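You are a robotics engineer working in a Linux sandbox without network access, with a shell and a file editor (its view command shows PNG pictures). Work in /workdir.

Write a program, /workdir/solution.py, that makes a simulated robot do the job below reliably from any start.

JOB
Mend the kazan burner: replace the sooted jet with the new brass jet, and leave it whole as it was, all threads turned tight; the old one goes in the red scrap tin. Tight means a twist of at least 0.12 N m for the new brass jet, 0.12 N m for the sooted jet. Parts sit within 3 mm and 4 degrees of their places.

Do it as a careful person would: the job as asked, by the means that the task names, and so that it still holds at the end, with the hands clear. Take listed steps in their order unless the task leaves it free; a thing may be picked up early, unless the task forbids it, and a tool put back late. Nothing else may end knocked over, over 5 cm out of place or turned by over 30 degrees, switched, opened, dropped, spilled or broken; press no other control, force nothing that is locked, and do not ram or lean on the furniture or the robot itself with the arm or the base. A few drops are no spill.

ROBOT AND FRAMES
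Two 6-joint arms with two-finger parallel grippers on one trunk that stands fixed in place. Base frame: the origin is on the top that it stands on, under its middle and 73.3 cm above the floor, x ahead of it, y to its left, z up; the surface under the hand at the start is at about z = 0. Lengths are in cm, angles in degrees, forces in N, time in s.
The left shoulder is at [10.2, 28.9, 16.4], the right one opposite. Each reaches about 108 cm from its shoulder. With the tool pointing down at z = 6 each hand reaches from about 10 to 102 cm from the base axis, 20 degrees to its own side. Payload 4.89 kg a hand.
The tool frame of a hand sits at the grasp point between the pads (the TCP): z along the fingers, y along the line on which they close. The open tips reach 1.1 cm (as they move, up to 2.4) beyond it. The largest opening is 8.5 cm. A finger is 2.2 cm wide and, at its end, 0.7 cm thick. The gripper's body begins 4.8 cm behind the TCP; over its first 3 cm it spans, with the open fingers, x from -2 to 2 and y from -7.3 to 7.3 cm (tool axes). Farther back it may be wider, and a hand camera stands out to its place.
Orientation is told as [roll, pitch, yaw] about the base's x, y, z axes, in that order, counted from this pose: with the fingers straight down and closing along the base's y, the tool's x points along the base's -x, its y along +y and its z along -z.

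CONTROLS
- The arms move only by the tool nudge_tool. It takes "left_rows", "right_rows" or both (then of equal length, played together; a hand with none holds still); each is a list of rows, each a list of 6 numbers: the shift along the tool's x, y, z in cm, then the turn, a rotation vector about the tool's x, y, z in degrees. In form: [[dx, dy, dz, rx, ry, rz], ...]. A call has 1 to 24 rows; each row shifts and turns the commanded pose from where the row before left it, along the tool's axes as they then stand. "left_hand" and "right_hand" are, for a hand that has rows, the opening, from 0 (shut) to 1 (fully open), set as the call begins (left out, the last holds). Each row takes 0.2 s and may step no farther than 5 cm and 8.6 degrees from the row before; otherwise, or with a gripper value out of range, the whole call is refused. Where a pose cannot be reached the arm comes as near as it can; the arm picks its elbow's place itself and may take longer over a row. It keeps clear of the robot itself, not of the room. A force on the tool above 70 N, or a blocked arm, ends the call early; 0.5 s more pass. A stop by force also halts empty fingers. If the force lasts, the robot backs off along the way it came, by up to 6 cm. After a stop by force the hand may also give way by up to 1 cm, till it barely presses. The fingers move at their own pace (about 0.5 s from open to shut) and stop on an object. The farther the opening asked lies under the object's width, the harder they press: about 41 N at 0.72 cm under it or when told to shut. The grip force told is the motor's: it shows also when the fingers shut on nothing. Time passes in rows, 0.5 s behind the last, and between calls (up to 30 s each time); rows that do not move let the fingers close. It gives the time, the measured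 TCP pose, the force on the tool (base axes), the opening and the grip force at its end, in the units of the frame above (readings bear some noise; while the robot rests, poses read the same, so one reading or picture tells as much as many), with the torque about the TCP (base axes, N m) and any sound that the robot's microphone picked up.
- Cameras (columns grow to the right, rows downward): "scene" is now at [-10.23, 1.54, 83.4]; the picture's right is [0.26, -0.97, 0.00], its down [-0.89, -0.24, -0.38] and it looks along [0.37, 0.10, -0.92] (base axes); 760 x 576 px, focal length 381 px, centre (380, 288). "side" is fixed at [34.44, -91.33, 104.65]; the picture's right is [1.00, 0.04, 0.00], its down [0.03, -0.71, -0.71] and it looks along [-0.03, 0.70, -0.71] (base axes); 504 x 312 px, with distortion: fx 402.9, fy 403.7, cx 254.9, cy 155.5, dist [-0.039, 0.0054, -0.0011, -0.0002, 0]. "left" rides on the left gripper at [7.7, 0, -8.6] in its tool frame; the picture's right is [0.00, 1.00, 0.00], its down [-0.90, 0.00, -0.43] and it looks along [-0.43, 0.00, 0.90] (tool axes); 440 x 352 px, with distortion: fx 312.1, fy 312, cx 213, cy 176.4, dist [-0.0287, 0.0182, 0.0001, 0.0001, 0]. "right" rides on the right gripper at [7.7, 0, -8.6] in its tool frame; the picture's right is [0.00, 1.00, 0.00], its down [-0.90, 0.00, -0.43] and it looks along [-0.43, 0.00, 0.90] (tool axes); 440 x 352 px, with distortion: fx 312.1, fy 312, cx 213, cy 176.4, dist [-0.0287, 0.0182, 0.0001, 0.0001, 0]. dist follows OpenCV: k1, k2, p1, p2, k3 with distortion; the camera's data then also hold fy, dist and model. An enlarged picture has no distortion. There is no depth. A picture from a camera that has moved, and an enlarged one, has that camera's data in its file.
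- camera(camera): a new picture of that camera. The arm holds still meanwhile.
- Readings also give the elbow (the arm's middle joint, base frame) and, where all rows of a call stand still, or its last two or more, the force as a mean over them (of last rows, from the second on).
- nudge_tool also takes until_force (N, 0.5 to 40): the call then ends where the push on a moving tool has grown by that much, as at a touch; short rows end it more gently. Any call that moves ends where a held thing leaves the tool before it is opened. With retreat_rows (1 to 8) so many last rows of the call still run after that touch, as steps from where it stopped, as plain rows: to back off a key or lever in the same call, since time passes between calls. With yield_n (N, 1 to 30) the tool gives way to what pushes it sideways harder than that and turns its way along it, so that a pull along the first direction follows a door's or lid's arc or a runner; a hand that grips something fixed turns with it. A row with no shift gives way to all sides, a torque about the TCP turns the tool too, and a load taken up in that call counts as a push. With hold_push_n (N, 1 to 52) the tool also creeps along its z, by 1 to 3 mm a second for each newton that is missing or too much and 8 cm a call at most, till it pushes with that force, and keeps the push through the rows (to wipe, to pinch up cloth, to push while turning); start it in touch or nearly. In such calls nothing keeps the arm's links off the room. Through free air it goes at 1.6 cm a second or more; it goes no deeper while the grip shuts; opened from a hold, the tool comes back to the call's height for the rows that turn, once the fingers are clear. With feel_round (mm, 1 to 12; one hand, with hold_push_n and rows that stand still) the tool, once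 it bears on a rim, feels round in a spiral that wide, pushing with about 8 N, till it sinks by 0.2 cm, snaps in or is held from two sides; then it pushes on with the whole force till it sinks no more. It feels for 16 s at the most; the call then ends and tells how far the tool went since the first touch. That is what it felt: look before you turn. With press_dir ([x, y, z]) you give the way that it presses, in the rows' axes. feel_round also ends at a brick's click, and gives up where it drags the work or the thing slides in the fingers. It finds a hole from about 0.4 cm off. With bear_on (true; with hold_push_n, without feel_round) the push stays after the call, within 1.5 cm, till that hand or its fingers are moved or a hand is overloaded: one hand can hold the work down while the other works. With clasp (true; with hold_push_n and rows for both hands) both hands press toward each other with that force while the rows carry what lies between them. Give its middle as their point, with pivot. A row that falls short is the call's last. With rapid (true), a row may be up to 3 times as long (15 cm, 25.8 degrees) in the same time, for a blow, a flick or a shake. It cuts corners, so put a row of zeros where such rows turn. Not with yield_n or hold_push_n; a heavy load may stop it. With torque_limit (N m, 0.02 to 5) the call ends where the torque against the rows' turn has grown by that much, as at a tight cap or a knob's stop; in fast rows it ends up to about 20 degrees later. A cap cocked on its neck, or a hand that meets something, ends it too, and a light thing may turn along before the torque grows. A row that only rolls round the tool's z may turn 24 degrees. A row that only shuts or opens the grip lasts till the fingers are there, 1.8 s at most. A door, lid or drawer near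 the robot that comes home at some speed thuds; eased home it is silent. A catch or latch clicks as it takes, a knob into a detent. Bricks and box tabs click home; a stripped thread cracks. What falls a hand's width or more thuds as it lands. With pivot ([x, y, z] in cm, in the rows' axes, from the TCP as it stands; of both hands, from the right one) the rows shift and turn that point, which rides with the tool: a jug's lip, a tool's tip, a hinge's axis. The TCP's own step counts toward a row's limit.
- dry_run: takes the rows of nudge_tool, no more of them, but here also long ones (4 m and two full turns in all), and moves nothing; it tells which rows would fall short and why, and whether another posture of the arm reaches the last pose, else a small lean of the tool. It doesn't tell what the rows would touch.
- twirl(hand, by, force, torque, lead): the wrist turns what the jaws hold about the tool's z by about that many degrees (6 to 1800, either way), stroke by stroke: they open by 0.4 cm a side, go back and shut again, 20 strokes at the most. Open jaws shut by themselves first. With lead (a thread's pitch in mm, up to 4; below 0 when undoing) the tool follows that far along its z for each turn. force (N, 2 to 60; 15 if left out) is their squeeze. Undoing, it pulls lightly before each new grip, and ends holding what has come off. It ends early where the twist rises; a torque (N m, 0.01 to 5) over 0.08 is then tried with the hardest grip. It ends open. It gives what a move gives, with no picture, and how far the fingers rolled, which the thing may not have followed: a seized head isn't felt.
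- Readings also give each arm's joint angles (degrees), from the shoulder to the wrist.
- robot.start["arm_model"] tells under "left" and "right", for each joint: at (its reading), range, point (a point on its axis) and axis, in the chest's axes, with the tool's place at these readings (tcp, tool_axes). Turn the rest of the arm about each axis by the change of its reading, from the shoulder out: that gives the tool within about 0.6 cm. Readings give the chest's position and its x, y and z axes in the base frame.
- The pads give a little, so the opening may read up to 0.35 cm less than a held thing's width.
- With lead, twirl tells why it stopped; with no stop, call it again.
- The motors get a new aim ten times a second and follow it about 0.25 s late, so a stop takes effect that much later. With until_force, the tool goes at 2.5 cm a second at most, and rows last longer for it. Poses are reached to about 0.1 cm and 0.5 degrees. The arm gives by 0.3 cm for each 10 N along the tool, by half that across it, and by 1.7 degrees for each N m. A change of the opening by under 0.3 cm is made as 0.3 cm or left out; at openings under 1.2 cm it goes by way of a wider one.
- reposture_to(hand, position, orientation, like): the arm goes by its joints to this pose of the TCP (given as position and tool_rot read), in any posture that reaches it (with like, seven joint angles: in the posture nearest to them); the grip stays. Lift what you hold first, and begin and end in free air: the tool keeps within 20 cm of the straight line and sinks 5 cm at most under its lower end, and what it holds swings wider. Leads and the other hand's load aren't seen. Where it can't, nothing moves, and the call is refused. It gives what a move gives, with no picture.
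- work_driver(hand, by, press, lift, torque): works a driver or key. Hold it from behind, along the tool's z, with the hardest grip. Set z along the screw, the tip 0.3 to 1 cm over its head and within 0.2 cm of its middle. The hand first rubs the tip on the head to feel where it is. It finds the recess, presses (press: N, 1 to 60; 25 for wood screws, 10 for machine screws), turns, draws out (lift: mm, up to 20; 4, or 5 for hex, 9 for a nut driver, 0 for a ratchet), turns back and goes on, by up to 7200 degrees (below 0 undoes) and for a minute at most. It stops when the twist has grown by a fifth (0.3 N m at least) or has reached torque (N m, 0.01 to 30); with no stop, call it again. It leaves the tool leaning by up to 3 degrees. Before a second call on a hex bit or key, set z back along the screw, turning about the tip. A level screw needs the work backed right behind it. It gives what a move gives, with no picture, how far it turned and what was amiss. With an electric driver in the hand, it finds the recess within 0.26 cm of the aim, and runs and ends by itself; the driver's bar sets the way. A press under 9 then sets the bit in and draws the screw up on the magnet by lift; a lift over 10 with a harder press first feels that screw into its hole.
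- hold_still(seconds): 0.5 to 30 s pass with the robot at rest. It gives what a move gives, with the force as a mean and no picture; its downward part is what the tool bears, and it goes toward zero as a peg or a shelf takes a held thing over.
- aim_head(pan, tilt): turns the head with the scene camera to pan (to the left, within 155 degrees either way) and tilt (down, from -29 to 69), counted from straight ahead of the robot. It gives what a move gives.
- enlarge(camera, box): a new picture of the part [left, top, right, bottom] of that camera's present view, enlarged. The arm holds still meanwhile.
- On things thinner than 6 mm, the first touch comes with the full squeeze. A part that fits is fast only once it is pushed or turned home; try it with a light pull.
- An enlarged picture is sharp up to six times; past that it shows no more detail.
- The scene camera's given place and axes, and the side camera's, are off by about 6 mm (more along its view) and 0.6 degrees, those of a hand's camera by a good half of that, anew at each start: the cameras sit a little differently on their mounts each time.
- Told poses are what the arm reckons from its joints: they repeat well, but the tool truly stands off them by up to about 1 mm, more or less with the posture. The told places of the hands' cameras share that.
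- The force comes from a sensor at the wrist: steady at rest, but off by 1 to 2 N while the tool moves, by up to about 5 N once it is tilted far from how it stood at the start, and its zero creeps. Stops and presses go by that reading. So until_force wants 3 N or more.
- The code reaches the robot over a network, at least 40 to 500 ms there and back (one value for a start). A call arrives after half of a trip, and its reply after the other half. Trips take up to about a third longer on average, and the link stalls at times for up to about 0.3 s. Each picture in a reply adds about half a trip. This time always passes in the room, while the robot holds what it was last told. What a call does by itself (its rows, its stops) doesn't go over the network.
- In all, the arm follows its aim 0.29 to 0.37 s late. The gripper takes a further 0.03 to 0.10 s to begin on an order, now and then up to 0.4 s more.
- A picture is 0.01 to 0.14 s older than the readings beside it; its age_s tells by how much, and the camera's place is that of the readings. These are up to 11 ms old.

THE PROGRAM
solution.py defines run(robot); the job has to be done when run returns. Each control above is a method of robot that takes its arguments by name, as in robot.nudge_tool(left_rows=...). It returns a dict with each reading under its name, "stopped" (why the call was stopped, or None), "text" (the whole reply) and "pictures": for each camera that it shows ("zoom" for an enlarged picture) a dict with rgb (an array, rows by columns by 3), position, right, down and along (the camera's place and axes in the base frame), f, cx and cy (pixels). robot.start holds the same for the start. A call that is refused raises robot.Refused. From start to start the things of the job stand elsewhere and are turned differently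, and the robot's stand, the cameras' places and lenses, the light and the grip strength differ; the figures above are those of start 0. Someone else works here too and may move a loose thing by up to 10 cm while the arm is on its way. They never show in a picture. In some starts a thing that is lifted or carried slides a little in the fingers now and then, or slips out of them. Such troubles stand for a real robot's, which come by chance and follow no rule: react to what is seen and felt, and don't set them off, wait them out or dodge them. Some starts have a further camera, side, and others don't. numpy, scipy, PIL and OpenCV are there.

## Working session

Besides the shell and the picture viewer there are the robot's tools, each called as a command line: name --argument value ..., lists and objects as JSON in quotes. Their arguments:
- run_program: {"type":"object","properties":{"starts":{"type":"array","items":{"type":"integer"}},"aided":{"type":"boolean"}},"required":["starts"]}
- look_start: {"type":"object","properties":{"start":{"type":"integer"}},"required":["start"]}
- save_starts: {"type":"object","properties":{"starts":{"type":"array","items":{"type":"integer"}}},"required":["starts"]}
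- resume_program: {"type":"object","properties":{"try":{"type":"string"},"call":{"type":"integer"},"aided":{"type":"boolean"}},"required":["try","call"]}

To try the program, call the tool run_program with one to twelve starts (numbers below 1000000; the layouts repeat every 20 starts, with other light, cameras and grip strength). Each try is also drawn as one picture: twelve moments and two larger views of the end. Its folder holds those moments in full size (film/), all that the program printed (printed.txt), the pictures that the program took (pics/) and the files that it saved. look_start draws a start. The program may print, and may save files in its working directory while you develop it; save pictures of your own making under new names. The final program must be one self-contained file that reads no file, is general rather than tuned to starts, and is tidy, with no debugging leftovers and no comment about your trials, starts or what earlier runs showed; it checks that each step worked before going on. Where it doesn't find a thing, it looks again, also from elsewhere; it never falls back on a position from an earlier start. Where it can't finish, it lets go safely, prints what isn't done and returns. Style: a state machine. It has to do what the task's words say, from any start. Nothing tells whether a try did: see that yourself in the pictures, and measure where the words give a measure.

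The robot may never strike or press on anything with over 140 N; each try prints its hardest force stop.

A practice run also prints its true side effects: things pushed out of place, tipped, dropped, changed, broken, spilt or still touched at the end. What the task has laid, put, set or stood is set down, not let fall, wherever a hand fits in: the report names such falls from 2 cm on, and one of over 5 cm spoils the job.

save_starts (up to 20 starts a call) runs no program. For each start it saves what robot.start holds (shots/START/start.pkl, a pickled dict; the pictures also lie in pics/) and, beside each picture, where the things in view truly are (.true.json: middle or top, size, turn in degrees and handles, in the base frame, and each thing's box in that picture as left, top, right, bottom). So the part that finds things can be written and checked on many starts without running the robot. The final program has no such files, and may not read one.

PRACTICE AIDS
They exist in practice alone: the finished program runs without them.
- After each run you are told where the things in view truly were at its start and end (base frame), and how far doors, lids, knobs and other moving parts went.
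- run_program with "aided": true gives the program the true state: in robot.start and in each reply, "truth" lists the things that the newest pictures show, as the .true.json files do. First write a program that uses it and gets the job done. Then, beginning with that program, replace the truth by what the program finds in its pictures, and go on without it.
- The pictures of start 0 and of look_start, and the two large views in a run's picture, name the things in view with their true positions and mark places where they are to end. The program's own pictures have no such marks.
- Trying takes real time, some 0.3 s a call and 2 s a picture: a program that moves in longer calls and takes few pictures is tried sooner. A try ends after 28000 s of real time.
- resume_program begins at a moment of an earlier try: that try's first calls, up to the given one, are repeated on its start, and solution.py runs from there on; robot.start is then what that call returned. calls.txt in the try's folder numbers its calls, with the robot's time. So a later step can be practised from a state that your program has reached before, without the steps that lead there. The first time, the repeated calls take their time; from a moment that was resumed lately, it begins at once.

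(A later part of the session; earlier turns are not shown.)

View /workdir/runs/052_start100/film.png

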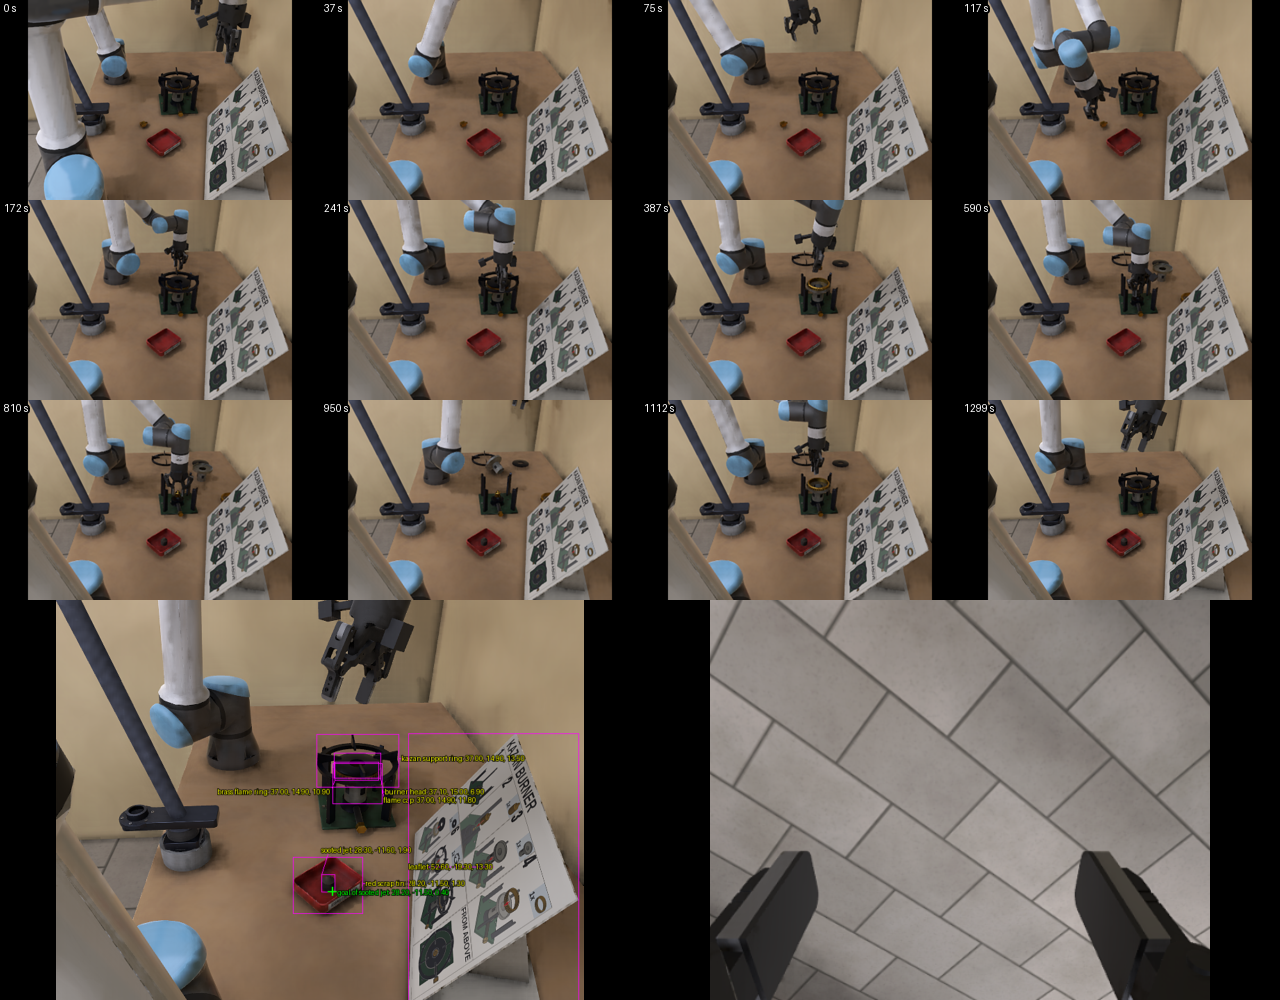

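```bash
cd /workdir; ls; ls runs | tail -15; cat src/s2_models.py; cat src/s6_eyes.py
```

```text
__pycache__
build.sh
dev
edits
mk.sh
pics
runs
shots
solution.py
src
start0
tmp
051_start46
051_start48
051_start51
051_start53
051_start58
052_start100
052_start101
052_start102
052_start103
052_start104
052_start105
052_start106
052_start107
052_start108
052_start109

# -------------------------------------------------------------------------------------- models

def tip_reach(opening):
    """How far the fingertips stand beyond the TCP."""
    return np.interp(opening, [0, 1.3, 3.5, 4.5, 6, 8.5], [2.42, 2.45, 2.31, 2.19, 1.9, 1.09])


@functools.lru_cache(maxsize=None)
def hand_shape(opening):
    """The gripper with its camera and the wrist behind it, in the tool frame."""
    y, tip, both = opening / 2, tip_reach(opening), (90, 270)
    knee = -6.2 - 0.3 * opening
    finger = [(y, tip - 4.2), (y + 1.35, tip - 4.2), (y + 1.35, tip - 0.7), (y + 0.7, tip - 0.55),
              (y + 0.7, tip), (y, tip)]
    links = [(0.5, -9), (6.4, knee - 0.9), (6.9, knee + 0.6), (y + 3, tip - 4.4), (y + 1.3, tip - 4.1),
             (y, tip - 4.1), (0.5, -4.8)]
    return Shape(Slabs(finger, 2.2, both, 0.45), Slabs(links, 3.8, both, 0.9),
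                 Slabs(box(0, 4.2, -10, -4.8), 4.0, both, 1.6),
                 Slabs([(3, -12.8), (8.6, -11.4), (9.9, -9.9), (8.3, -8.1), (6.5, -9)], 2.8, spacing=1.0),
                 Slabs(box(-5.3, -3, -12.3, -8.1), 3.6, spacing=1.2),
                 Turned([(-1, -30), (4.6, -30), (4.6, -17), (3.9, -16), (3.9, -9.8), (-1, -9.8)], 2.5))


class Grip(namedtuple('Grip', 'tool opening width depth lean cost')):
    """The tool's pose in a thing's frame, the opening to come with and the width to end at."""


def grips(radius, height, depth, width, slack, leans=(0,), pitch=15, roll=0, aside=0.0, cost=0):
    """Grips all round a thing that close along a radius, or rolled from there.

    The fingertips pass the point at this radius and height by the depth. A leaning hand may be set
    aside, so that the point lies nearer to the leading corner of the pads.
    """
    found = []
    for angle, lean, flip in itertools.product(range(0, 360, pitch), leans, (0, 180)):
        axes = turn((angle - 90) * Z) @ turn(lean * Y) @ DOWN @ turn((flip + roll) * Z)
        point = radius * heading(angle) + height * Z + (depth - tip_reach(width)) * axes[:, 2]
        point -= aside * np.sign(round(axes[2, 0] * axes[2, 2], 3)) * axes[:, 0]
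        if radius or angle < 180 or lean % 180:
            found.append(Grip(Pose(point, axes), round(width + slack, 1), width, depth, abs(lean), cost))
    return found


def edge_grips(radius, height, width, pitch=15, cost=5):
    """Grips that come from the side, reach in to this radius and close along the thing's axis."""
    return [grip._replace(depth=1.0) for grip in grips(0, height, -radius, width, 1.4, (90,), pitch, 90, cost=cost)]


def both_ways(*leans):
    return (*leans, *(-lean for lean in leans))


class Model:
    """What is known of a kind of thing. Its frame is at the middle of its foot, z along its axis.

    seat is the height of its foot on the burner. The spare grips are for when it lies awkwardly.
    rests are the tilts at which it lies on a table, and halfways those at which it is let go when it
    cannot be set upright in one go. symmetry is the turn about its axis that leaves it as it was
    (0 for any), and a reversible thing is the same either way up. play is how far a fitted pose may
    be from a pose of rest and still be taken for it, and sure is the share of its contour that must
    be found in the pictures.
    """

    def __init__(self, name, shape, colour, seat=None, holds=(), spare=(), rests=(0, 180), halfways=(25, 45, 65, 180),
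                 symmetry=0, reversible=False, play=0.26, sure=0.58):
        self.name, self.shape, self.colour, self.seat = name, shape, colour, seat
        self.grips, self.spare_grips, self.rests, self.halfways = holds, spare, rests, halfways
        self.straight_grips = [grip for grip in holds if not grip.lean]
        self.symmetry, self.reversible, self.play, self.sure = symmetry, reversible, play, sure

    def resting(self, place, axes):
        """The pose with these axes that lies on the table with its middle over the place."""
        middle = axes @ self.shape.middle
        return Pose((place[0] - middle[0], place[1] - middle[1], -(self.shape.skin @ axes[2]).min()), axes)

    def leeway(self, pose):
        """How far the hand must draw back on the level, to let the thing sink from this pose to its rest."""
        return 1.6 * self.shape.radius * all(abs(pose.tilt - tilt) > 1 for tilt in self.rests)

    def toppled(self, pose):
        """The upright pose that the thing sinks to from a tilted one."""
        skin = pose.world(self.shape.skin)
        return pose.turned(-lean_vector(pose.axis), skin[skin[:, 2].argmin()])

    def likest(self, pose, other):
        """Of the poses that look the same as this one, the one turned most like the other."""
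        spins = [pose @ Pose(R=turn(angle * Z)) for angle in range(0, 360, self.symmetry or 1)]
        return max(spins, key=lambda spun: np.trace(spun.R.T @ other.R))

    def overturned(self, pose):
        across = unit(np.cross(pose.axis, Z)) if 20 < pose.tilt < 160 else pose.R[:, 0]
        return pose.turned(180 * across, pose.world(self.shape.middle))


MAST = Body(Shape(Turned([(-1, 0), (5.2, 0), (5.2, 4), (3.5, 5), (3.5, 9), (-1, 9)], 1.2),
                  Slabs([(-11, 8), (8, 8), (8, 11.5), (1.5, 11.5), (-4, 30), (-8, 30), (-2.5, 11.5), (-11, 11.5)],
                        4.6, spacing=1.2)), Pose(), 'dark')
PEDESTAL = Shape(Turned(box(-1, 7.7, 0, 23), 2.0))
PLATE_HALF, PLATE_TOP = 8.3, 0.8
BASE = {
    'green': Shape(Slabs(box(-PLATE_HALF, PLATE_HALF, 0, PLATE_TOP), 2 * PLATE_HALF, spacing=0.8)),
    'dark': Shape(Slabs([(7.75, 0.6), (9.85, 0.6), (9.85, 13.1), (9.65, 13.1), (9.2, 11.8), (7.75, 11.8)], 0.8,
                        (45, 135, 225, 315))),
    'grey': Shape(Turned([(-1, 0.6), (3.3, 0.6), (3.3, 1.3), (3, 1.5), (3, 3), (1.85, 3), (1.85, 4.3), (1.55, 4.6),
                          (0.4, 4.6), (0.4, 5.5), (-1, 5.5)]),
                  Slabs(box(3, 9.6, 1, 2.6), 1.6)),
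    'brass': Shape(Slabs(box(9.6, 11.2, 0.7, 2.9), 2.2))}
PIPE_NUT = np.array([10.3, 0, 2.4])

RING = Model(
    'support ring',
    Shape(Turned(box(7.97, 9.17, 0, 1)),
          Slabs([(7.97, 1), (9.05, 1), (9.05, 3.4), (3.6, 2.3), (3.6, 1.9)], 0.5, (0, 90, 180, 270))),
    'dark', 11.8,
    grips(6.35, 2.1, 0.95, 5.45, 1.4, (0, -15, 15), 90),
    grips(6.35, 2.1, 0.95, 5.45, 1.4, both_ways(35, 55), 90)
    + grips(6.35, 2.1, 0.7, 5.45, 1.4, both_ways(127, 136, 150) + (180,), 90, aside=0.5)
    + [grip for k, grip in enumerate(edge_grips(7.2, 0.5, 1.0)) if k // 2 % 6 in (2, 3, 4)],
    symmetry=90)
CAP = Model(
    'flame cap',
    Shape(Turned([(1.8, 0.7), (3.5, 0.7), (3.5, 0), (3.9, 0), (4.2, 0.3), (4.2, 0.7), (5.3, 0.7), (5.3, 0.95),
                  (3.5, 1.22), (1.8, 1.3)])),
    'dark', 11.1,
    grips(3.37, 0.8, 0.62, 3.88, 1.2),
    grips(3.37, 0.8, 0.45, 3.88, 1.2, both_ways(22), aside=0.3)
    + grips(3.37, 0.8, 0.45, 3.85, 1.2, both_ways(50), aside=0.65)
    + grips(3.37, 0.8, 0.3, 3.75, 1.2, both_ways(125, 135, 150) + (180,), aside=0.85) + edge_grips(4.4, 0.88, 0.35))
FLAME_RING = Model(
    'flame ring',
    Shape(Turned([(4.3, 0), (4.87, 0), (5, 0.15), (5, 1.65), (4.87, 1.8), (4.3, 1.8)])),
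    'brass', 10.0,
    grips(4.58, 1.5, 0.52, 0.84, 1.5),
    grips(4.58, 1.2, 0.55, 0.84, 1.5, both_ways(25, 50), aside=0.5) + edge_grips(3.9, 0.9, 1.8),
    rests=(0, 90), halfways=(25, 45), reversible=True)
HEAD = Model(
    'burner head',
    Shape(Turned([(1.97, 0), (2.7, 0), (2.66, 5.7), (5.4, 6.5), (5.6, 6.6), (5.54, 7.8), (5.25, 7.8), (5.1, 7),
                  (1.97, 7)])),
    'grey', 3.0,
    grips(3.58, 7, 2.05, 3.88, 1.4),
    grips(3.58, 7, 1.0, 3.88, 1.4, both_ways(25), aside=0.4)
    + grips(0, 2.2, 1.3, 5.4, 1.8, (90, 115, 140, 160, 180)) + edge_grips(3.6, 6.92, 1.75),
    rests=(0, 66.2, 180), halfways=(66.2, 180))
JET = Shape(Turned([(0.5, 0), (1.19, 0), (1.19, 1.85), (0.7, 2.1), (0.4, 3), (0.12, 3), (0.12, 2.5),
                    (-1, 2.5), (-1, 1.2), (0.5, 1.2)], 0.3))
JET_GRIPS = (grips(0, 1.1, 0.7, 2.35, 1.4) + grips(0, 1.2, 0.3, 2.35, 1.6, (45,))
             + grips(0, 1.0, 0.75, 2.35, 1.6, (90,)) + grips(0, 1.0, 0.55, 2.35, 1.6, (70, 110, 130)))
JET_SPARE_GRIPS = grips(0, 1.1, 0.4, 2.35, 1.4, (22, 150)) + [
    grip for lean, rolls, height, width in ((90, (90,), 1.5, 2.95), (125, (90,), 1.3, 3.3),
                                            (90, (30, -30), 0.95, 2.9), (125, (30, -30), 1.0, 2.85),
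                                            (90, (60, -60), 1.3, 3.25), (125, (60, -60), 1.15, 3.15))
    for roll in rolls for grip in grips(0, height, 0.55, width, 1.2, (lean,), roll=roll, cost=7)]
NEW_JET, OLD_JET = (
    Model(name, JET, colour, 4.6, JET_GRIPS, JET_SPARE_GRIPS, rests=(0, 90, 125), halfways=(90,), play=0.33)
    for name, colour in (('new brass jet', 'brass'), ('sooted jet', 'sooty')))
TIN = Model(
    'scrap tin',
    Shape(Slabs(box(5.15, 5.42, 0.5, 2.5), 7.6, (0, 180)), Slabs(box(4.15, 4.42, 0.5, 2.5), 9.6, (90, 270)),
          Slabs(box(-5, 5, 0, 0.4), 8)),
    'red', rests=(0,), symmetry=180, play=1.0, sure=0.4)
TIN_FLOOR = 0.4
STACK = [HEAD, FLAME_RING, CAP, RING]

# ------------------------------------------------------------------------------------- looking

class Scout:
    """Takes the empty hand about and finds things with its camera."""
    FIRST_LOOK = {'left': [(44, 54), (48, 14), (22, 4)], 'right': [(48, -20), (26, -20)]}
    SECOND_LOOK = [(26, -20), (44, -10), (36, 24), (42, 40)]
    LOW, HIGH = (-2, -48, -1), (76, 76, 19)

    def __init__(self, arm, world):
        self.arm, self.world = arm, world
        self.planner, self.camera = Planner(arm, world), HandCamera(arm)

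    def travel(self, end, opening=8.5):
        """Takes the empty hand over everything to a pose, and tells why it did not get there, or None."""
        route = self.planner.route(end, opening)
        if route is None:
            return SHORT
        stop = self.arm.follow(route, 4.0, opening) or self.arm.follow([end, None], 1.5)
        if stop == BLOCKED:
            self.arm.rise(6)
        return stop

    def vantages(self, point, distance, slant, yaw, earlier):
        """Tool poses from which to look at a point: handy, past the clutter and apart from earlier views."""
        middle, now = bearing(point - self.arm.root), self.arm.attitude(self.arm.tool)[2]
        yaws, options = middle + np.arange(-120, 151, 30) if yaw is None else [yaw], []
        for further, angle in itertools.product((0, 7, 14), yaws):
            tool = self.camera.aimed(point, distance + further, angle, *slant)
            eye = (tool @ self.camera.mount).p
            flaws = sum(length(eye - view.told.p) < distance / 3 for view in earlier) * 5 * (yaw is None)
            flaws += (self.world.room(along(point, eye, 1.0)[3:]) < 1.2).sum() * (yaw is None)
            options.append((abs(angle - now) + abs(angle - middle) / 3 + 100 * further + 300 * flaws, tool))
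        return [tool for _, tool in cheapest(options)]

    def look(self, point, radius, distance, slants, yaw=None):
        """Enlarged views of a point, one for each slant (back, aside) that the hand can take."""
        views = []
        for slant in slants:
            for tool in self.vantages(point, distance, slant, yaw, views):
                gaps = self.planner.gaps(tool, 8.5)
                stop = self.travel(tool) if gaps is not None and gaps.min() > 3 else SHORT
                if stop is None:
                    views.append(self.camera.shoot(point, radius))
                if stop != SHORT:
                    break
        return views

    def overview(self, places=None):
        """Views straight down on these places, from as high as the arm reaches."""
        views = []
        for place in places or self.FIRST_LOOK[self.arm.side]:
            tools = [self.camera.aimed(np.array([*place, height]), 0, 0, 0, 0) for height in (60, 55, 50)]
            if any(self.arm.posture(tool) and self.travel(tool) is None for tool in tools):
                views.append(self.camera.shoot())
        return views

    def look_back(self):
        """A view back over the nearest clutter beyond the burner. It shows the space over a sloping face."""
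        free, base = self.world.free, self.world.base.p
        places = lattice((base[0], -35, 0), (95, 45, 1), 1).reshape(-1, 3)
        foot = min(places[free.bare(places) < 0], key=lambda place: length(place - base))
        return self.look(np.array([min(foot[0] - 2, free.walls[0] - 27), foot[1] - 8, 0]), 40, 50, [(25, 0)], 180)

    def sightings(self, model, views, low=LOW, high=HIGH, guesses=(), spurned=()):
        """Poses that a thing may have in the pictures, away from the spurned places, the likeliest first."""
        if not views:
            return []
        world, others = self.world, self.world.bodies(model)
        cloud = Cloud(model.colour, views, others, world.free, low, high, spurned)
        rests = []
        for tilt in model.rests:
            poses = cloud.poses(model, tilt, model.resting((0, 0), turn(tilt * Y)).p[2], wanted=2)
            if tilt % 180 and poses:
                middle = poses[0].world(model.shape.middle)
                poses += [poses[0].turned(angle * Z, middle) for angle in range(40, 360, 40)]
            rests += [fit(model, pose + world.floor(model, pose) * Z, views, others, 0.7, level=True) for pose in poses]
        starts = [(seen.pose, 0.3) for seen in sorted(rests, key=lambda seen: -seen.merit)[:3]]
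        if model is not TIN:
            for poses in cloud.poses(model), cloud.poses(model, 0, wanted=2), cloud.poses(model, 30, wanted=1):
                starts += [(pose, 0.7) for pose in poses + [model.overturned(pose) for pose in poses[:-1]]]
        if model in STACK:
            starts.append((world.seat(model), 0.7))
        found = []
        for pose, reach in [(guess, 0.7) for guess in guesses] + starts:
            seen = fit(model, pose, views, others, reach)
            oddness = max(0, world.oddness(model, seen.pose) - 0.6 * model.play)
            if oddness < 1 and seen.agreement > 0.2 and all(length(seen.pose.p - place) > 4 for place in spurned):
                found.append((0.8 * oddness - seen.merit - 0.08 * (pose in guesses), seen))
        return [seen for _, seen in cheapest(found)]

    def examine(self, model, expected, leniency=0.0):
        """Looks closely where a thing should be. Stores its pose and tells whether it is there.

        A fit that bears out the expected pose may be poorer by the leniency.
        """
        size, pose = model.shape.radius, expected
        for _ in range(3):
            middle = pose.world(model.shape.middle)
            views = self.look(middle, size + 1.8, max(21, 17 + 1.9 * size), [(16, 20), (16, -20)])
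            if len(views) < 2:
                views += self.look(middle, size + 1.8, max(26, 22 + 1.9 * size), [(0, 0), (30, 0)])
            found = self.sightings(model, views, middle - size - 3, middle + size + 3, [pose])
            if not found:
                return False
            pose, agreement, _ = found[0]
            if length(pose.world(model.shape.middle) - middle) < 1.8:
                break
        borne_out = length(pose.p - expected.p) < 1 and pose.axis @ expected.axis > 0.95
        if agreement < model.sure - leniency * borne_out:
            return False
        if model.reversible and pose.tilt > 90:
            pose = model.overturned(pose)
        for rest in self.world.rests(model, pose)[:1]:
            pose = fit(model, rest, views, self.world.bodies(model), 0.25, level=True).pose
        self.world.poses[model] = model.likest(pose, expected)
        return True

    def seek(self, model, guess, widely, leniency):
        """Seeks a lost thing round the pose where it may be, or over the whole table."""
        if widely:
            views, box = self.overview() + self.overview(self.SECOND_LOOK), (self.LOW, self.HIGH)
        else:
            views = self.look(guess.p * [1, 1, 0], 30, 52, [(0, 0), (24, 22), (24, -22)])
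            box = (*(guess.p[:2] - 28), self.LOW[2]), (*(guess.p[:2] + 28), self.HIGH[2])
        spurned = []
        for _ in range(3):
            found = self.sightings(model, views, *box, [guess], spurned)
            if not found:
                break
            if self.examine(model, found[0].pose, leniency):
                return True
            spurned.append(found[0].pose.p)
        return False

    def find_ring(self, views):
        """The pose of the support ring on the burner, or None."""
        if not views:
            return None
        poses = Cloud('dark', views, self.world.stands, None, self.LOW, self.HIGH).poses(RING, 0, RING.seat)
        found = [fit(RING, pose.turned(angle * Z, pose.p), views, [], level=True)
                 for pose in poses for angle in (0, 45)]
        return next((seen.pose for _, seen in cheapest((-s.agreement, s) for s in found if s.agreement > 0.3)), None)

    def calibrate(self, ring):
        """Solves the camera's mount and the burner's pose together, from views all round the support ring."""
        world, top = self.world, ring.world(RING.shape.middle)
        world.base, world.poses[RING] = ring + -RING.seat * Z, ring
        middle = bearing(top - self.arm.root) + 20
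        views = self.look(top, 11, 31, [(0, 0), (32, 0)], middle)
        views += self.look(top, 11, 42, [(0, 0)], middle + 100) + self.look(top, 11, 31, [(0, 0)], middle - 100)
        views += self.look(top, 11, 31, [(25, 15)], middle - 60)
        seen = fit(RING, ring, views, [], 1.0, level=True, calibrate=True) if len(views) > 2 else None
        if seen is None or seen.agreement < 0.45:
            world.base, world.poses, self.camera.eye.error = None, {}, np.zeros(6)
            return False
        foot = seen.pose + -RING.seat * Z
        world.base = max((foot.turned(angle * Z, foot.p) for angle in range(0, 360, 90)),
                         key=lambda base: sum(view.read(view.share['brass'], base.world(PIPE_NUT)) for view in views))
        world.poses = {model: world.seat(model) for model in (OLD_JET, *STACK)}
        return True

    def true_up(self, stud):
        """Shifts all that is seen, so that the stud shows where the fingers have felt it."""
        world = self.world
        shift = (stud - world.base.p) * [1, 1, 0]
        if length(shift) < 0.5:
            self.camera.eye.shift += shift
            world.base += shift
            world.poses = {model: pose + shift for model, pose in world.poses.items()}
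```

```bash
cd /workdir; cat src/s7_job.py
```

```text
# ------------------------------------------------------------------------------------- the job

THREAD_PITCH = 1.25
TIGHT = 0.25
PROOF = 0.17


class GiveUp(Exception):
    """The job cannot be carried on."""


class Job:
    """The state machine. Each state is a method that returns the next state, or None at the end."""
    MOST_STEPS, MOST_TRIES, LENIENCY = 900, 12, 0.13

    def __init__(self, robot):
        arms = [Arm(robot, side) for side in ('left', 'right')]
        self.world, self.views = World(arms), []
        self.scout, self.helper = (Scout(arm, self.world) for arm in arms)
        self.arm, self.planner = self.scout.arm, self.scout.planner
        self.thing = self.goal = self.way = self.grip = None
        self.doubted, self.fresh, self.last_seen, self.tries = [], set(), {}, Counter()
        self.fallen, self.jet_tight = set(), False

    def run(self):
        state = self.make_room
        try:
            for _ in range(self.MOST_STEPS):
                state = state()
                if state is None:
                    return
            raise GiveUp('too many steps')
        except Exception as reason:
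            self.give_up(reason)

    # ---- helpers

    def count_try(self, what):
        self.tries[self.thing, what] += 1
        if self.tries[self.thing, what] > self.MOST_TRIES:
            raise GiveUp(f'{self.thing.name}: no success with "{what}"')
        return self.tries[self.thing, what]

    def doubt(self, *models):
        self.doubted += models

    def refresh(self, *models):
        """The state that looks at the first of these not seen since the hand last touched anything, or None."""
        for model in models:
            if model not in self.fresh:
                self.thing = model
                return self.locate
        return None

    def errand(self):
        """The next thing to handle and what to do with it, or None when all is done."""
        world = self.world
        if not self.jet_tight:
            order = STACK[::-1]
            if not world.on_stud(NEW_JET):
                order.insert(len(order) if NEW_JET in world.near(world.base.p, 11) else 0, NEW_JET)
            for model in order:
                if not world.standing(model):
                    return model, TABLE
            if world.on_stud(OLD_JET):
                return OLD_JET, LOOSEN
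        if not world.in_tin(OLD_JET) or OLD_JET in self.fallen:
            return OLD_JET, IN_TIN
        if not self.jet_tight:
            return NEW_JET, TIGHTEN if world.on_stud(NEW_JET) else SEAT
        for level, part in enumerate(STACK):
            if not world.seated(part) or part in self.fallen:
                for upper in reversed(STACK[level + 1:]):
                    if not world.standing(upper):
                        return upper, TABLE
                return part, SEAT if world.poses[part].tilt < 15 else TABLE
        return None

    def take_hold(self, grip, pick):
        """Comes down onto a thing, feeling for it, and tells whether the fingers got round it."""
        self.fresh.clear()
        back = self.planner.standoff(pick)
        if self.scout.travel(back + 2 * Z, grip.opening):
            return False
        stop = self.arm.follow([back], 0.5, until_force=6) or self.arm.follow([pick], 0.5, until_force=4)
        if stop is None or (stop == TOUCHED and length(self.arm.tool.p - pick.p) < 0.35):
            return True
        self.arm.follow([back, back + 3 * Z], 1.0)
        return False

    def let_go(self, opening, leeway=0.0):
        self.grip = None
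        self.arm.set_fingers(opening)
        self.arm.follow([self.planner.standoff(self.arm.tool, leeway)], 0.8)

    def hold_on_stud(self, rise):
        """Brings the open fingers round the jet on the stud, in line with its thread."""
        upright = self.world.seat(self.thing) + rise * Z
        for _, grip in self.planner.picks(self.thing, upright, self.thing.straight_grips)[:1]:
            if self.take_hold(grip, upright @ grip.tool):
                return grip
        self.doubt(self.thing)
        return None

    def holding(self):
        return abs(self.arm.opening - self.grip.width) < 0.6

    # ---- states that find things

    def make_room(self):
        """The right arm looks over its half of the table, and then swings out of the way."""
        right = self.helper.arm
        self.arm.rise(0, 40, 8.5)
        right.rise(0, 40, 8.5)
        self.views = self.helper.overview()
        self.helper.travel(Pose(right.root * [1, 1, 0] + 58 * heading(-140) + 40 * Z, turn(-140 * Z) @ DOWN))
        return self.survey

    def survey(self):
        """Finds the burner from above, then the tin and the new jet, and maps the free table."""
        scout, world, views = self.scout, self.world, self.views
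        for places in (None, scout.SECOND_LOOK):
            views += scout.overview(places)
            ring = scout.find_ring(views)
            if ring and scout.calibrate(ring):
                break
        else:
            raise GiveUp('the burner was not found')
        for model in (TIN, NEW_JET):
            self.last_seen[model] = world.base
            for seen in scout.sightings(model, views)[:1]:
                world.poses[model] = seen.pose
            world.free = FreeSpace(views, world.bodies())
        world.free.carve(scout.look_back())
        self.doubt(TIN, NEW_JET)
        return self.choose

    def locate(self):
        """Looks at the thing where it was last known to be."""
        thing = self.thing
        if thing in self.world.poses:
            if self.scout.examine(thing, self.world.poses[thing], self.LENIENCY):
                return self.found
            self.last_seen[thing] = self.world.poses.pop(thing)
        return self.search

    def search(self):
        """Seeks a lost thing round where it was, and then over the whole table."""
        failures = self.count_try('search') - 1
        leniency = self.LENIENCY * min(1, failures / 3)
        seen = self.scout.seek(self.thing, self.last_seen[self.thing], failures % 2, leniency)
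        return self.found if seen else self.search

    def found(self):
        self.fresh.add(self.thing)
        self.doubted = [model for model in self.doubted if model is not self.thing]
        self.tries[self.thing, 'search'] = 0
        return self.choose

    # ---- states that decide

    def choose(self):
        """Looks at whatever is in doubt and in sight, then at what the next errand needs, and takes that up."""
        self.thing = next((model for model in self.doubted if not self.world.hidden(model)), None)
        if self.thing:
            return self.locate
        errand = self.errand()
        if errand is None:
            return self.refresh(RING, CAP, TIN, OLD_JET) or self.finish
        self.thing = self.world.topmost(errand[0])
        self.goal = errand[1] if self.thing is errand[0] else TABLE
        needed = [TIN, OLD_JET] if self.thing is OLD_JET else [self.thing]
        return self.refresh(*needed) or self.begin

    def begin(self):
        self.count_try(self.goal)
        return {LOOSEN: self.loosen, TIGHTEN: self.tighten}.get(self.goal, self.plan)

    def plan(self):
        """Picks a place for the errand, and a grip unless the thing is held already."""
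        self.way = self.planner.way(self.thing, self.goal, self.grip)
        if self.way:
            return self.carry if self.grip else self.grasp
        if self.goal != TABLE:
            self.planner.blocked.append((self.world.poses[self.thing].p * [1, 1, 0], 3.0))
            self.goal = TABLE
            return self.plan
        if self.grip:
            raise GiveUp(f'no place for the {self.thing.name}')
        return self.drag

    # ---- states that move things

    def grasp(self):
        grip = self.way.grip
        if self.take_hold(grip, self.way.pick):
            if abs(self.arm.set_fingers(0) - grip.width) < 0.35:
                self.grip = grip
                rise = (self.arm.tool.p - self.way.pick.p)[2]
                self.way = self.way._replace(place=self.way.place + rise * Z)
                return self.carry
            self.let_go(grip.opening)
        self.planner.failed[grip.tool] += 1
        self.doubt(self.thing)
        return self.choose

    def drag(self):
        """No grip fits round the thing: the fingertips draw it a little toward open space."""
        self.count_try('drag')
        self.fallen.discard(self.thing)
        self.fresh.clear()
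        for tool, shift in self.planner.drags(self.thing):
            if self.scout.travel(self.planner.standoff(tool), 0) is None:
                if self.arm.follow([tool + 0.5 * Z, tool + -0.6 * Z], 0.3, until_force=4) == TOUCHED:
                    self.arm.follow([None] * 4 + [self.arm.tool + shift], 0.2, hold_push_n=11)
                self.arm.follow([self.planner.standoff(self.arm.tool) + 0.5 * Z], 0.8)
                break
        self.doubt(self.thing, *self.world.near(self.world.poses[self.thing].p, 3))
        return self.choose

    def carry(self):
        """Takes the thing, low and over nothing, to just above its place."""
        route = self.planner.route(self.way.place, self.grip.width, (self.thing, self.grip))
        stop = (self.arm.follow(route, 1.8) or self.arm.settle(route[-1])) if route else SHORT
        if stop == LOST or not self.holding():
            return self.dropped
        return self.divert if stop else self.set_down

    def set_down(self):
        """Lowers the thing until its place bears it, and feels for its seat where it meets a rim."""
        way, threaded = self.way, self.goal == SEAT and self.thing is NEW_JET
        stop = self.arm.follow([way.place + -0.8 * Z], 0.22, until_force=8 if self.thing in STACK else 4)
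        sank = False
        if stop == TOUCHED and self.goal == SEAT and (threaded or self.arm.tool.p[2] > way.place.p[2] + 0.55):
            sank = self.arm.feel_round()
        if stop == LOST or not self.holding():
            return self.dropped
        early = self.arm.tool.p[2] - way.place.p[2]
        if threaded:
            return self.start_thread if sank and early < 1.1 else self.divert
        if early > 1.0 and self.count_try('place') % 2:
            return self.divert
        leeway = self.thing.leeway(way.target)
        self.let_go(way.grip.opening, leeway)
        self.world.poses[self.thing] = self.thing.toppled(way.target) if leeway else way.target
        self.fallen.discard(self.thing)
        if self.goal != TABLE or stop != TOUCHED or abs(early) > 0.3 or leeway:
            self.doubt(self.thing)
        return self.choose

    def divert(self):
        """Something is in the way of the held thing: it goes elsewhere on the table for now."""
        self.count_try('divert')
        place = self.way.target.p * [1, 1, 0]
        self.planner.blocked.append((place, 3.0))
        self.doubt(self.thing, *self.world.near(place, 15))
        self.arm.rise(2)
        self.goal = TABLE
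        return self.plan

    def dropped(self):
        """The thing has left the fingers: it, and whatever it may have hit, must be found anew."""
        landing = self.world.landing(self.thing, self.arm.tool @ self.grip.tool.inverse())
        self.arm.rise(10, opening=self.grip.opening)
        self.grip = None
        self.world.poses.pop(self.thing)
        self.last_seen[self.thing] = landing
        self.fallen.add(self.thing)
        self.tries[self.thing, self.goal] -= 1
        self.count_try('hold')
        self.doubt(self.thing, *self.world.near(landing.p, 14))
        return self.choose

    # ---- states that turn the jets

    def loosen(self):
        """Unscrews the old jet until a light pull lifts it, and keeps hold of it."""
        grip = self.hold_on_stud(0)
        if grip is None:
            return self.choose
        for attempt, torque in enumerate((0.6, 0.3, 0.3, 0.6)):
            self.arm.twirl(by=-1800, lead=-THREAD_PITCH, force=30, torque=torque)
            if attempt == 0:
                self.scout.true_up(self.arm.tool.p)
            self.arm.set_fingers(0)
            if self.arm.follow([self.arm.tool + Z], 0.25, until_force=12) in (None, LOST):
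                self.grip, self.goal = grip, IN_TIN
                return self.plan if self.holding() else self.dropped
        self.let_go(grip.opening)
        self.doubt(OLD_JET)
        return self.choose

    def start_thread(self):
        """Turns the new jet under a light push until it has taken the thread."""
        self.arm.play([[0.0, 0.0, 0.0, 0.0, 0.0, 12.0]] * 5, hold_push_n=5, torque_limit=0.3)
        self.arm.twirl(by=500, lead=THREAD_PITCH, force=20, torque=TIGHT)
        self.let_go(self.way.grip.opening)
        self.world.poses[NEW_JET] = self.way.target + 0.2 * Z
        self.doubt(NEW_JET)
        return self.choose

    def tighten(self):
        """Screws the new jet home, and proves it by a twist with a hard grip."""
        grip = self.hold_on_stud(0.3)
        if grip is None:
            return self.choose
        if 'rose' in self.arm.twirl(by=1500, lead=THREAD_PITCH, force=20, torque=TIGHT):
            self.arm.set_fingers(0)
            self.jet_tight = self.arm.play([[0.0, 0.0, 0.0, 0.0, 0.0, 0.4]] * 15, torque_limit=PROOF) == TWISTED
        self.let_go(grip.opening)
        self.world.poses[NEW_JET] = self.world.seat(NEW_JET)
        self.doubt(NEW_JET)
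        return self.choose

    # ---- last states

    def finish(self):
        self.arm.rise(0, 38)
        print('The burner is whole again with the new jet tight, and the old jet is in the tin.')

    def give_up(self, reason):
        """Sets down what is held, clears the hand and tells what is left undone."""
        world = self.world
        if self.grip:
            self.arm.follow([self.arm.tool + -self.arm.tool.p[2] * Z], 0.5, until_force=8)
            self.let_go(self.grip.opening)
            world.poses.pop(self.thing, None)
        self.arm.rise(0, 38)
        undone = [] if self.jet_tight else ['the new jet is not tight on the burner']
        if not world.in_tin(OLD_JET):
            undone.append('the old jet is not in the tin')
        undone += [f'the {part.name} is not in its place' for part in STACK
                   if world.base and not (part in world.poses and world.seated(part))]
        print(f'Stopped ({reason}). Not done: {"; ".join(undone) or "the last check"}.')


def run(robot):
    Job(robot).run()
```

```bash
cd /workdir; ls runs/052_start103 runs/052_start103/pics | head -60; ls runs/052_start103/pics | wc -l; cat runs/052_start103/printed.txt; cat dev/off.py; cat dev/hook.py
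```

```text
runs/052_start103:
calls.txt
film
film.png
pics
printed.txt
solution.py

runs/052_start103/pics:
000_left.json
000_left.png
000_right.json
000_right.png
000_scene.json
000_scene.png
000_side.json
000_side.png
007_zoom.json
007_zoom.png
012_zoom.json
012_zoom.png
025_zoom.json
025_zoom.png
030_zoom.json
030_zoom.png
035_zoom.json
035_zoom.png
040_zoom.json
040_zoom.png
045_zoom.json
045_zoom.png
050_zoom.json
050_zoom.png
056_zoom.json
056_zoom.png
061_zoom.json
061_zoom.png
068_zoom.json
068_zoom.png
073_zoom.json
073_zoom.png
078_zoom.json
078_zoom.png
083_zoom.json
083_zoom.png
087_zoom.json
087_zoom.png
136_zoom.json
136_zoom.png
141_zoom.json
141_zoom.png
162_zoom.json
162_zoom.png
166_zoom.json
166_zoom.png
189_zoom.json
189_zoom.png
194_zoom.json
194_zoom.png
216_zoom.json
136
The burner is whole again with the new jet tight, and the old jet is in the tin.
import sys,pickle,glob,time
sys.path.insert(0,'/workdir/dev')
for f in sorted(glob.glob('/workdir/src/s*.py')): exec(compile(open(f).read(),f,'exec'))
import rect as RC
def load(f): return pickle.load(open(f,'rb'))
def mkview(f,eye,w=8.5):
    p=load(f) if isinstance(f,str) else f
    if 'dist' in p and p['dist'] is not None and np.any(p['dist']):
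        K=np.array([[p['f'],0,p['cx']],[0,p.get('fy',p['f']),p['cy']],[0,0,1]]); p=dict(p,rgb=cv2.undistort(p['rgb'],K,np.array(p['dist'])))
    v=View(p,eye,Body(hand_shape(p.get('w',w)),Pose(*p['tcp']))); v.rgb=p['rgb']; return v
def draw(v,items,g=.6,s=1,others=()):
    im=cv2.resize((255*(v.rgb[...,::-1]/255.)**g).astype('u1'),None,fx=s,fy=s,interpolation=cv2.INTER_CUBIC)
    for shape,pose in items:
        pts,_,_,c=v.visible_edges(Body(shape,pose),list(others))
        for (a,b),k in zip(v.project(pose.world(pts))[0],c):
            cv2.circle(im,(int(((a+.5)*s-.5)*16),int(((b+.5)*s-.5)*16)),14,(0,255,0) if k else (255,0,255),-1,cv2.LINE_AA,4)
    return im
def grid(ims,cols,mw=1800):
    ims=[i if i.ndim==3 else np.dstack([np.uint8(np.clip(i,0,1)*255)]*3) for i in ims]
    RC.stack([ims[k:k+cols] for k in range(0,len(ims),cols)]); o=cv2.imread('/workdir/tmp/a.png')
    if o.shape[1]>mw: cv2.imwrite('/workdir/tmp/a.png',cv2.resize(o,None,fx=mw/o.shape[1],fy=mw/o.shape[1],interpolation=cv2.INTER_AREA))
def sp(s):
    p=s.pose if hasattr(s,'pose') else s
    return '%s tilt %.1f yaw %.1f'%(np.round(p.p,2),p.tilt,p.yaw)+(' ag %.2f su %.2f'%s[1:3] if hasattr(s,'pose') else '')
def views(run,ns):
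    eye=Eye(); out=[]
    for n in ns:
        p=load('/workdir/runs/%s/v%03d.pkl'%(run,n)); eye.table=p['table']; eye.error=p['error']; eye.shift=p.get('shift',np.zeros(3))
        v=mkview(p,eye); v.d=p; out.append(v)
    return out
TN={'support ring': 'kazan support ring', 'flame ring': 'brass flame ring', 'scrap tin': 'red scrap tin'}
MODELS={m.name:m for m in (RING,CAP,FLAME_RING,HEAD,NEW_JET,OLD_JET,TIN)}
def truth(v,m): return next((t for t in v.d['truth'] or [] if t['name']==TN.get(m.name,m.name)),None)
def world_of(v):
    w=World([type('A',(),dict(root=np.array([6.,s*42,16]))) for s in (1,-1)]); w.base=v.d['base'] and Pose(*v.d['base']); w.poses={MODELS[k]:Pose(*p) for k,p in v.d['poses'].items()}; return w

# ---- development hook (not part of the final program)
import pickle, time, traceback
_LOG = open('log.txt', 'w')
_N = [0]
_J = [None]
_TN = {'support ring': 'kazan support ring', 'flame ring': 'brass flame ring', 'scrap tin': 'red scrap tin'}
_TRUTH = {}
def _log(*a): print(*a, file=_LOG, flush=True)
def _v(v): return '(' + ' '.join('%.2f' % x for x in v) + ')'
def _sp(p): return '%s t%.1f y%.0f' % (_v(p.p), p.tilt, p.yaw)
def _st(p): return '%s l%.1f s%.0f' % (_v(p.p), 180 - p.tilt, _J[0].arm.attitude(p)[2])
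def _wrap(cls, name, fn):
    old = getattr(cls, name)
    def new(self, *a, **k): return fn(old, self, *a, **k)
    new.__name__ = name
    setattr(cls, name, new)
def _state(old, job):
    t = time.process_time(); r = old(job)
    _log('%5.0f %-11s %-14s %-9s cpu%.1f' % (job.arm.reading['time_s'], old.__name__, job.thing.name if job.thing else '', job.goal or '', time.process_time() - t),
         ('lean %d pick %s place %s' % (job.way.grip.lean, _st(job.way.pick), _sp(job.way.target)) if old.__name__ == 'plan' and job.way else ''),
         ('w %.2f z %.2f' % (job.arm.opening, job.arm.tool.p[2]) if old.__name__ in ('grasp', 'carry') else ''))
    return r
for _n in STATES if 'STATES' in globals() else [n for n, f in vars(Job).items() if callable(f) and f.__code__.co_argcount == 1 and n not in ('run', 'choose', 'found', 'begin', 'refresh', 'errand', 'hold_on_stud', 'doubt', 'holding')]:
    _wrap(Job, _n, _state)
def _play(old, arm, rows, *a, **k):
    r = old(arm, rows, *a, **k)
    if r or 'feel_round' in k: _log('        stop', r, _st(arm.tool), 'w', arm.opening, 'F', arm.read('ft_force'), 'Tz', arm.read('torque')[2], arm.reading['stopped'][:60] if r in (BLOCKED, TWISTED) else '')
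    if arm.reading.get('sound'): _log('        sound', arm.reading['sound'])
    return r
_wrap(Arm, 'play', _play)
def _follow(old, arm, poses, *a, **k):
    r = old(arm, poses, *a, **k)
    if r == SHORT: _log('        short', _st(arm.tool), 'want', _st([p for p in poses if p is not None][-1]), arm.read('joint angles'))
    return r
_wrap(Arm, 'follow', _follow)
def _twirl(old, arm, **k):
    r = old(arm, **k); _log('        twirl', k, '->', r[:50], arm.reading.get('fingers rolled'), _st(arm.tool), arm.opening); return r
_wrap(Arm, 'twirl', _twirl)
def _reaches(old, arm, poses):
    rob = arm.robot; got = []
    class P:
        def dry_run(s, **k): got.append(rob.dry_run(**k)); return got[0]
    arm.robot = P()
    try: r = old(arm, poses)
    finally: arm.robot = rob
    if not r: _log('        unreachable', _st(poses[-1]), got[0]['text'][:330].replace('\n', ' '))
    return r
_wrap(Arm, 'reaches', _reaches)
def _shoot(old, cam, *a):
    rob = cam.arm.robot; got = []
    class P:
        def enlarge(s, **k): got.append(rob.enlarge(**k)); return got[0]
    cam.arm.robot = P()
    try: v = old(cam, *a)
    finally: cam.arm.robot = rob
    for t in got[0].get('truth', []): _TRUTH[t['name']] = t
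    w = _J[0].world
    v.n = _N[0]; _N[0] += 1
    pickle.dump(dict(got[0]['pictures']['zoom'], tcp=(cam.arm.tool.p, cam.arm.tool.R), w=round(cam.arm.opening, 1), truth=got[0].get('truth'),
                     error=cam.eye.error, shift=cam.eye.shift.copy(), table=cam.eye.table, thing=_J[0].thing and _J[0].thing.name, base=w.base and (w.base.p, w.base.R),
                     poses={m.name: (p.p, p.R) for m, p in w.poses.items()}), open('v%03d.pkl' % v.n, 'wb'))
    return v
_wrap(HandCamera, 'shoot', _shoot)
_FITS = []
def _sightings(old, scout, *a, **k):
    _FITS[:] = old(scout, *a, **k); return list(_FITS)
_wrap(Scout, 'sightings', _sightings)
def _examine(old, scout, model, *a, **k):
    n = _N[0]; _FITS.clear(); r = old(scout, model, *a, **k)
    t = _TRUTH.get(_TN.get(model.name, model.name)); b = _FITS[0] if _FITS else None
    err = _v(scout.world.body(model).middle - t['centre']) if r and t else ''
    rival = next((s for s in _FITS if s.pose.axis @ b.pose.axis < .9), None)
    _log('        seen v%d-%d' % (n, _N[0] - 1), model.name, r, b and '%s ag %.2f su %.2f' % (_sp(b.pose), b.agreement, b.support), 'err', err, t and 'true t%s' % t['tilt'],
         rival and 'rival t%.0f su %.2f' % (rival.pose.tilt, rival.support) or '')
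    return r
_wrap(Scout, 'examine', _examine)
def _cal(old, scout, *a):
    r = old(scout, *a); e = scout.camera.eye.error
    _log('        base', r and _sp(scout.world.base), 'eye', _v(e[:3]), _v(np.degrees(e[3:]))); return r
_wrap(Scout, 'calibrate', _cal)
def _give(old, job, reason):
    _log('give_up', repr(reason), traceback.format_exc()[-900:] if not isinstance(reason, GiveUp) else ''); return old(job, reason)
_wrap(Job, 'give_up', _give)
def run(robot):
    job = _J[0] = Job(robot)
    try: job.run()
    except Exception: _log(traceback.format_exc()); print(traceback.format_exc()[-600:])
    if job.world.free: pickle.dump(vars(job.world.free), open('free.pkl', 'wb'))
```

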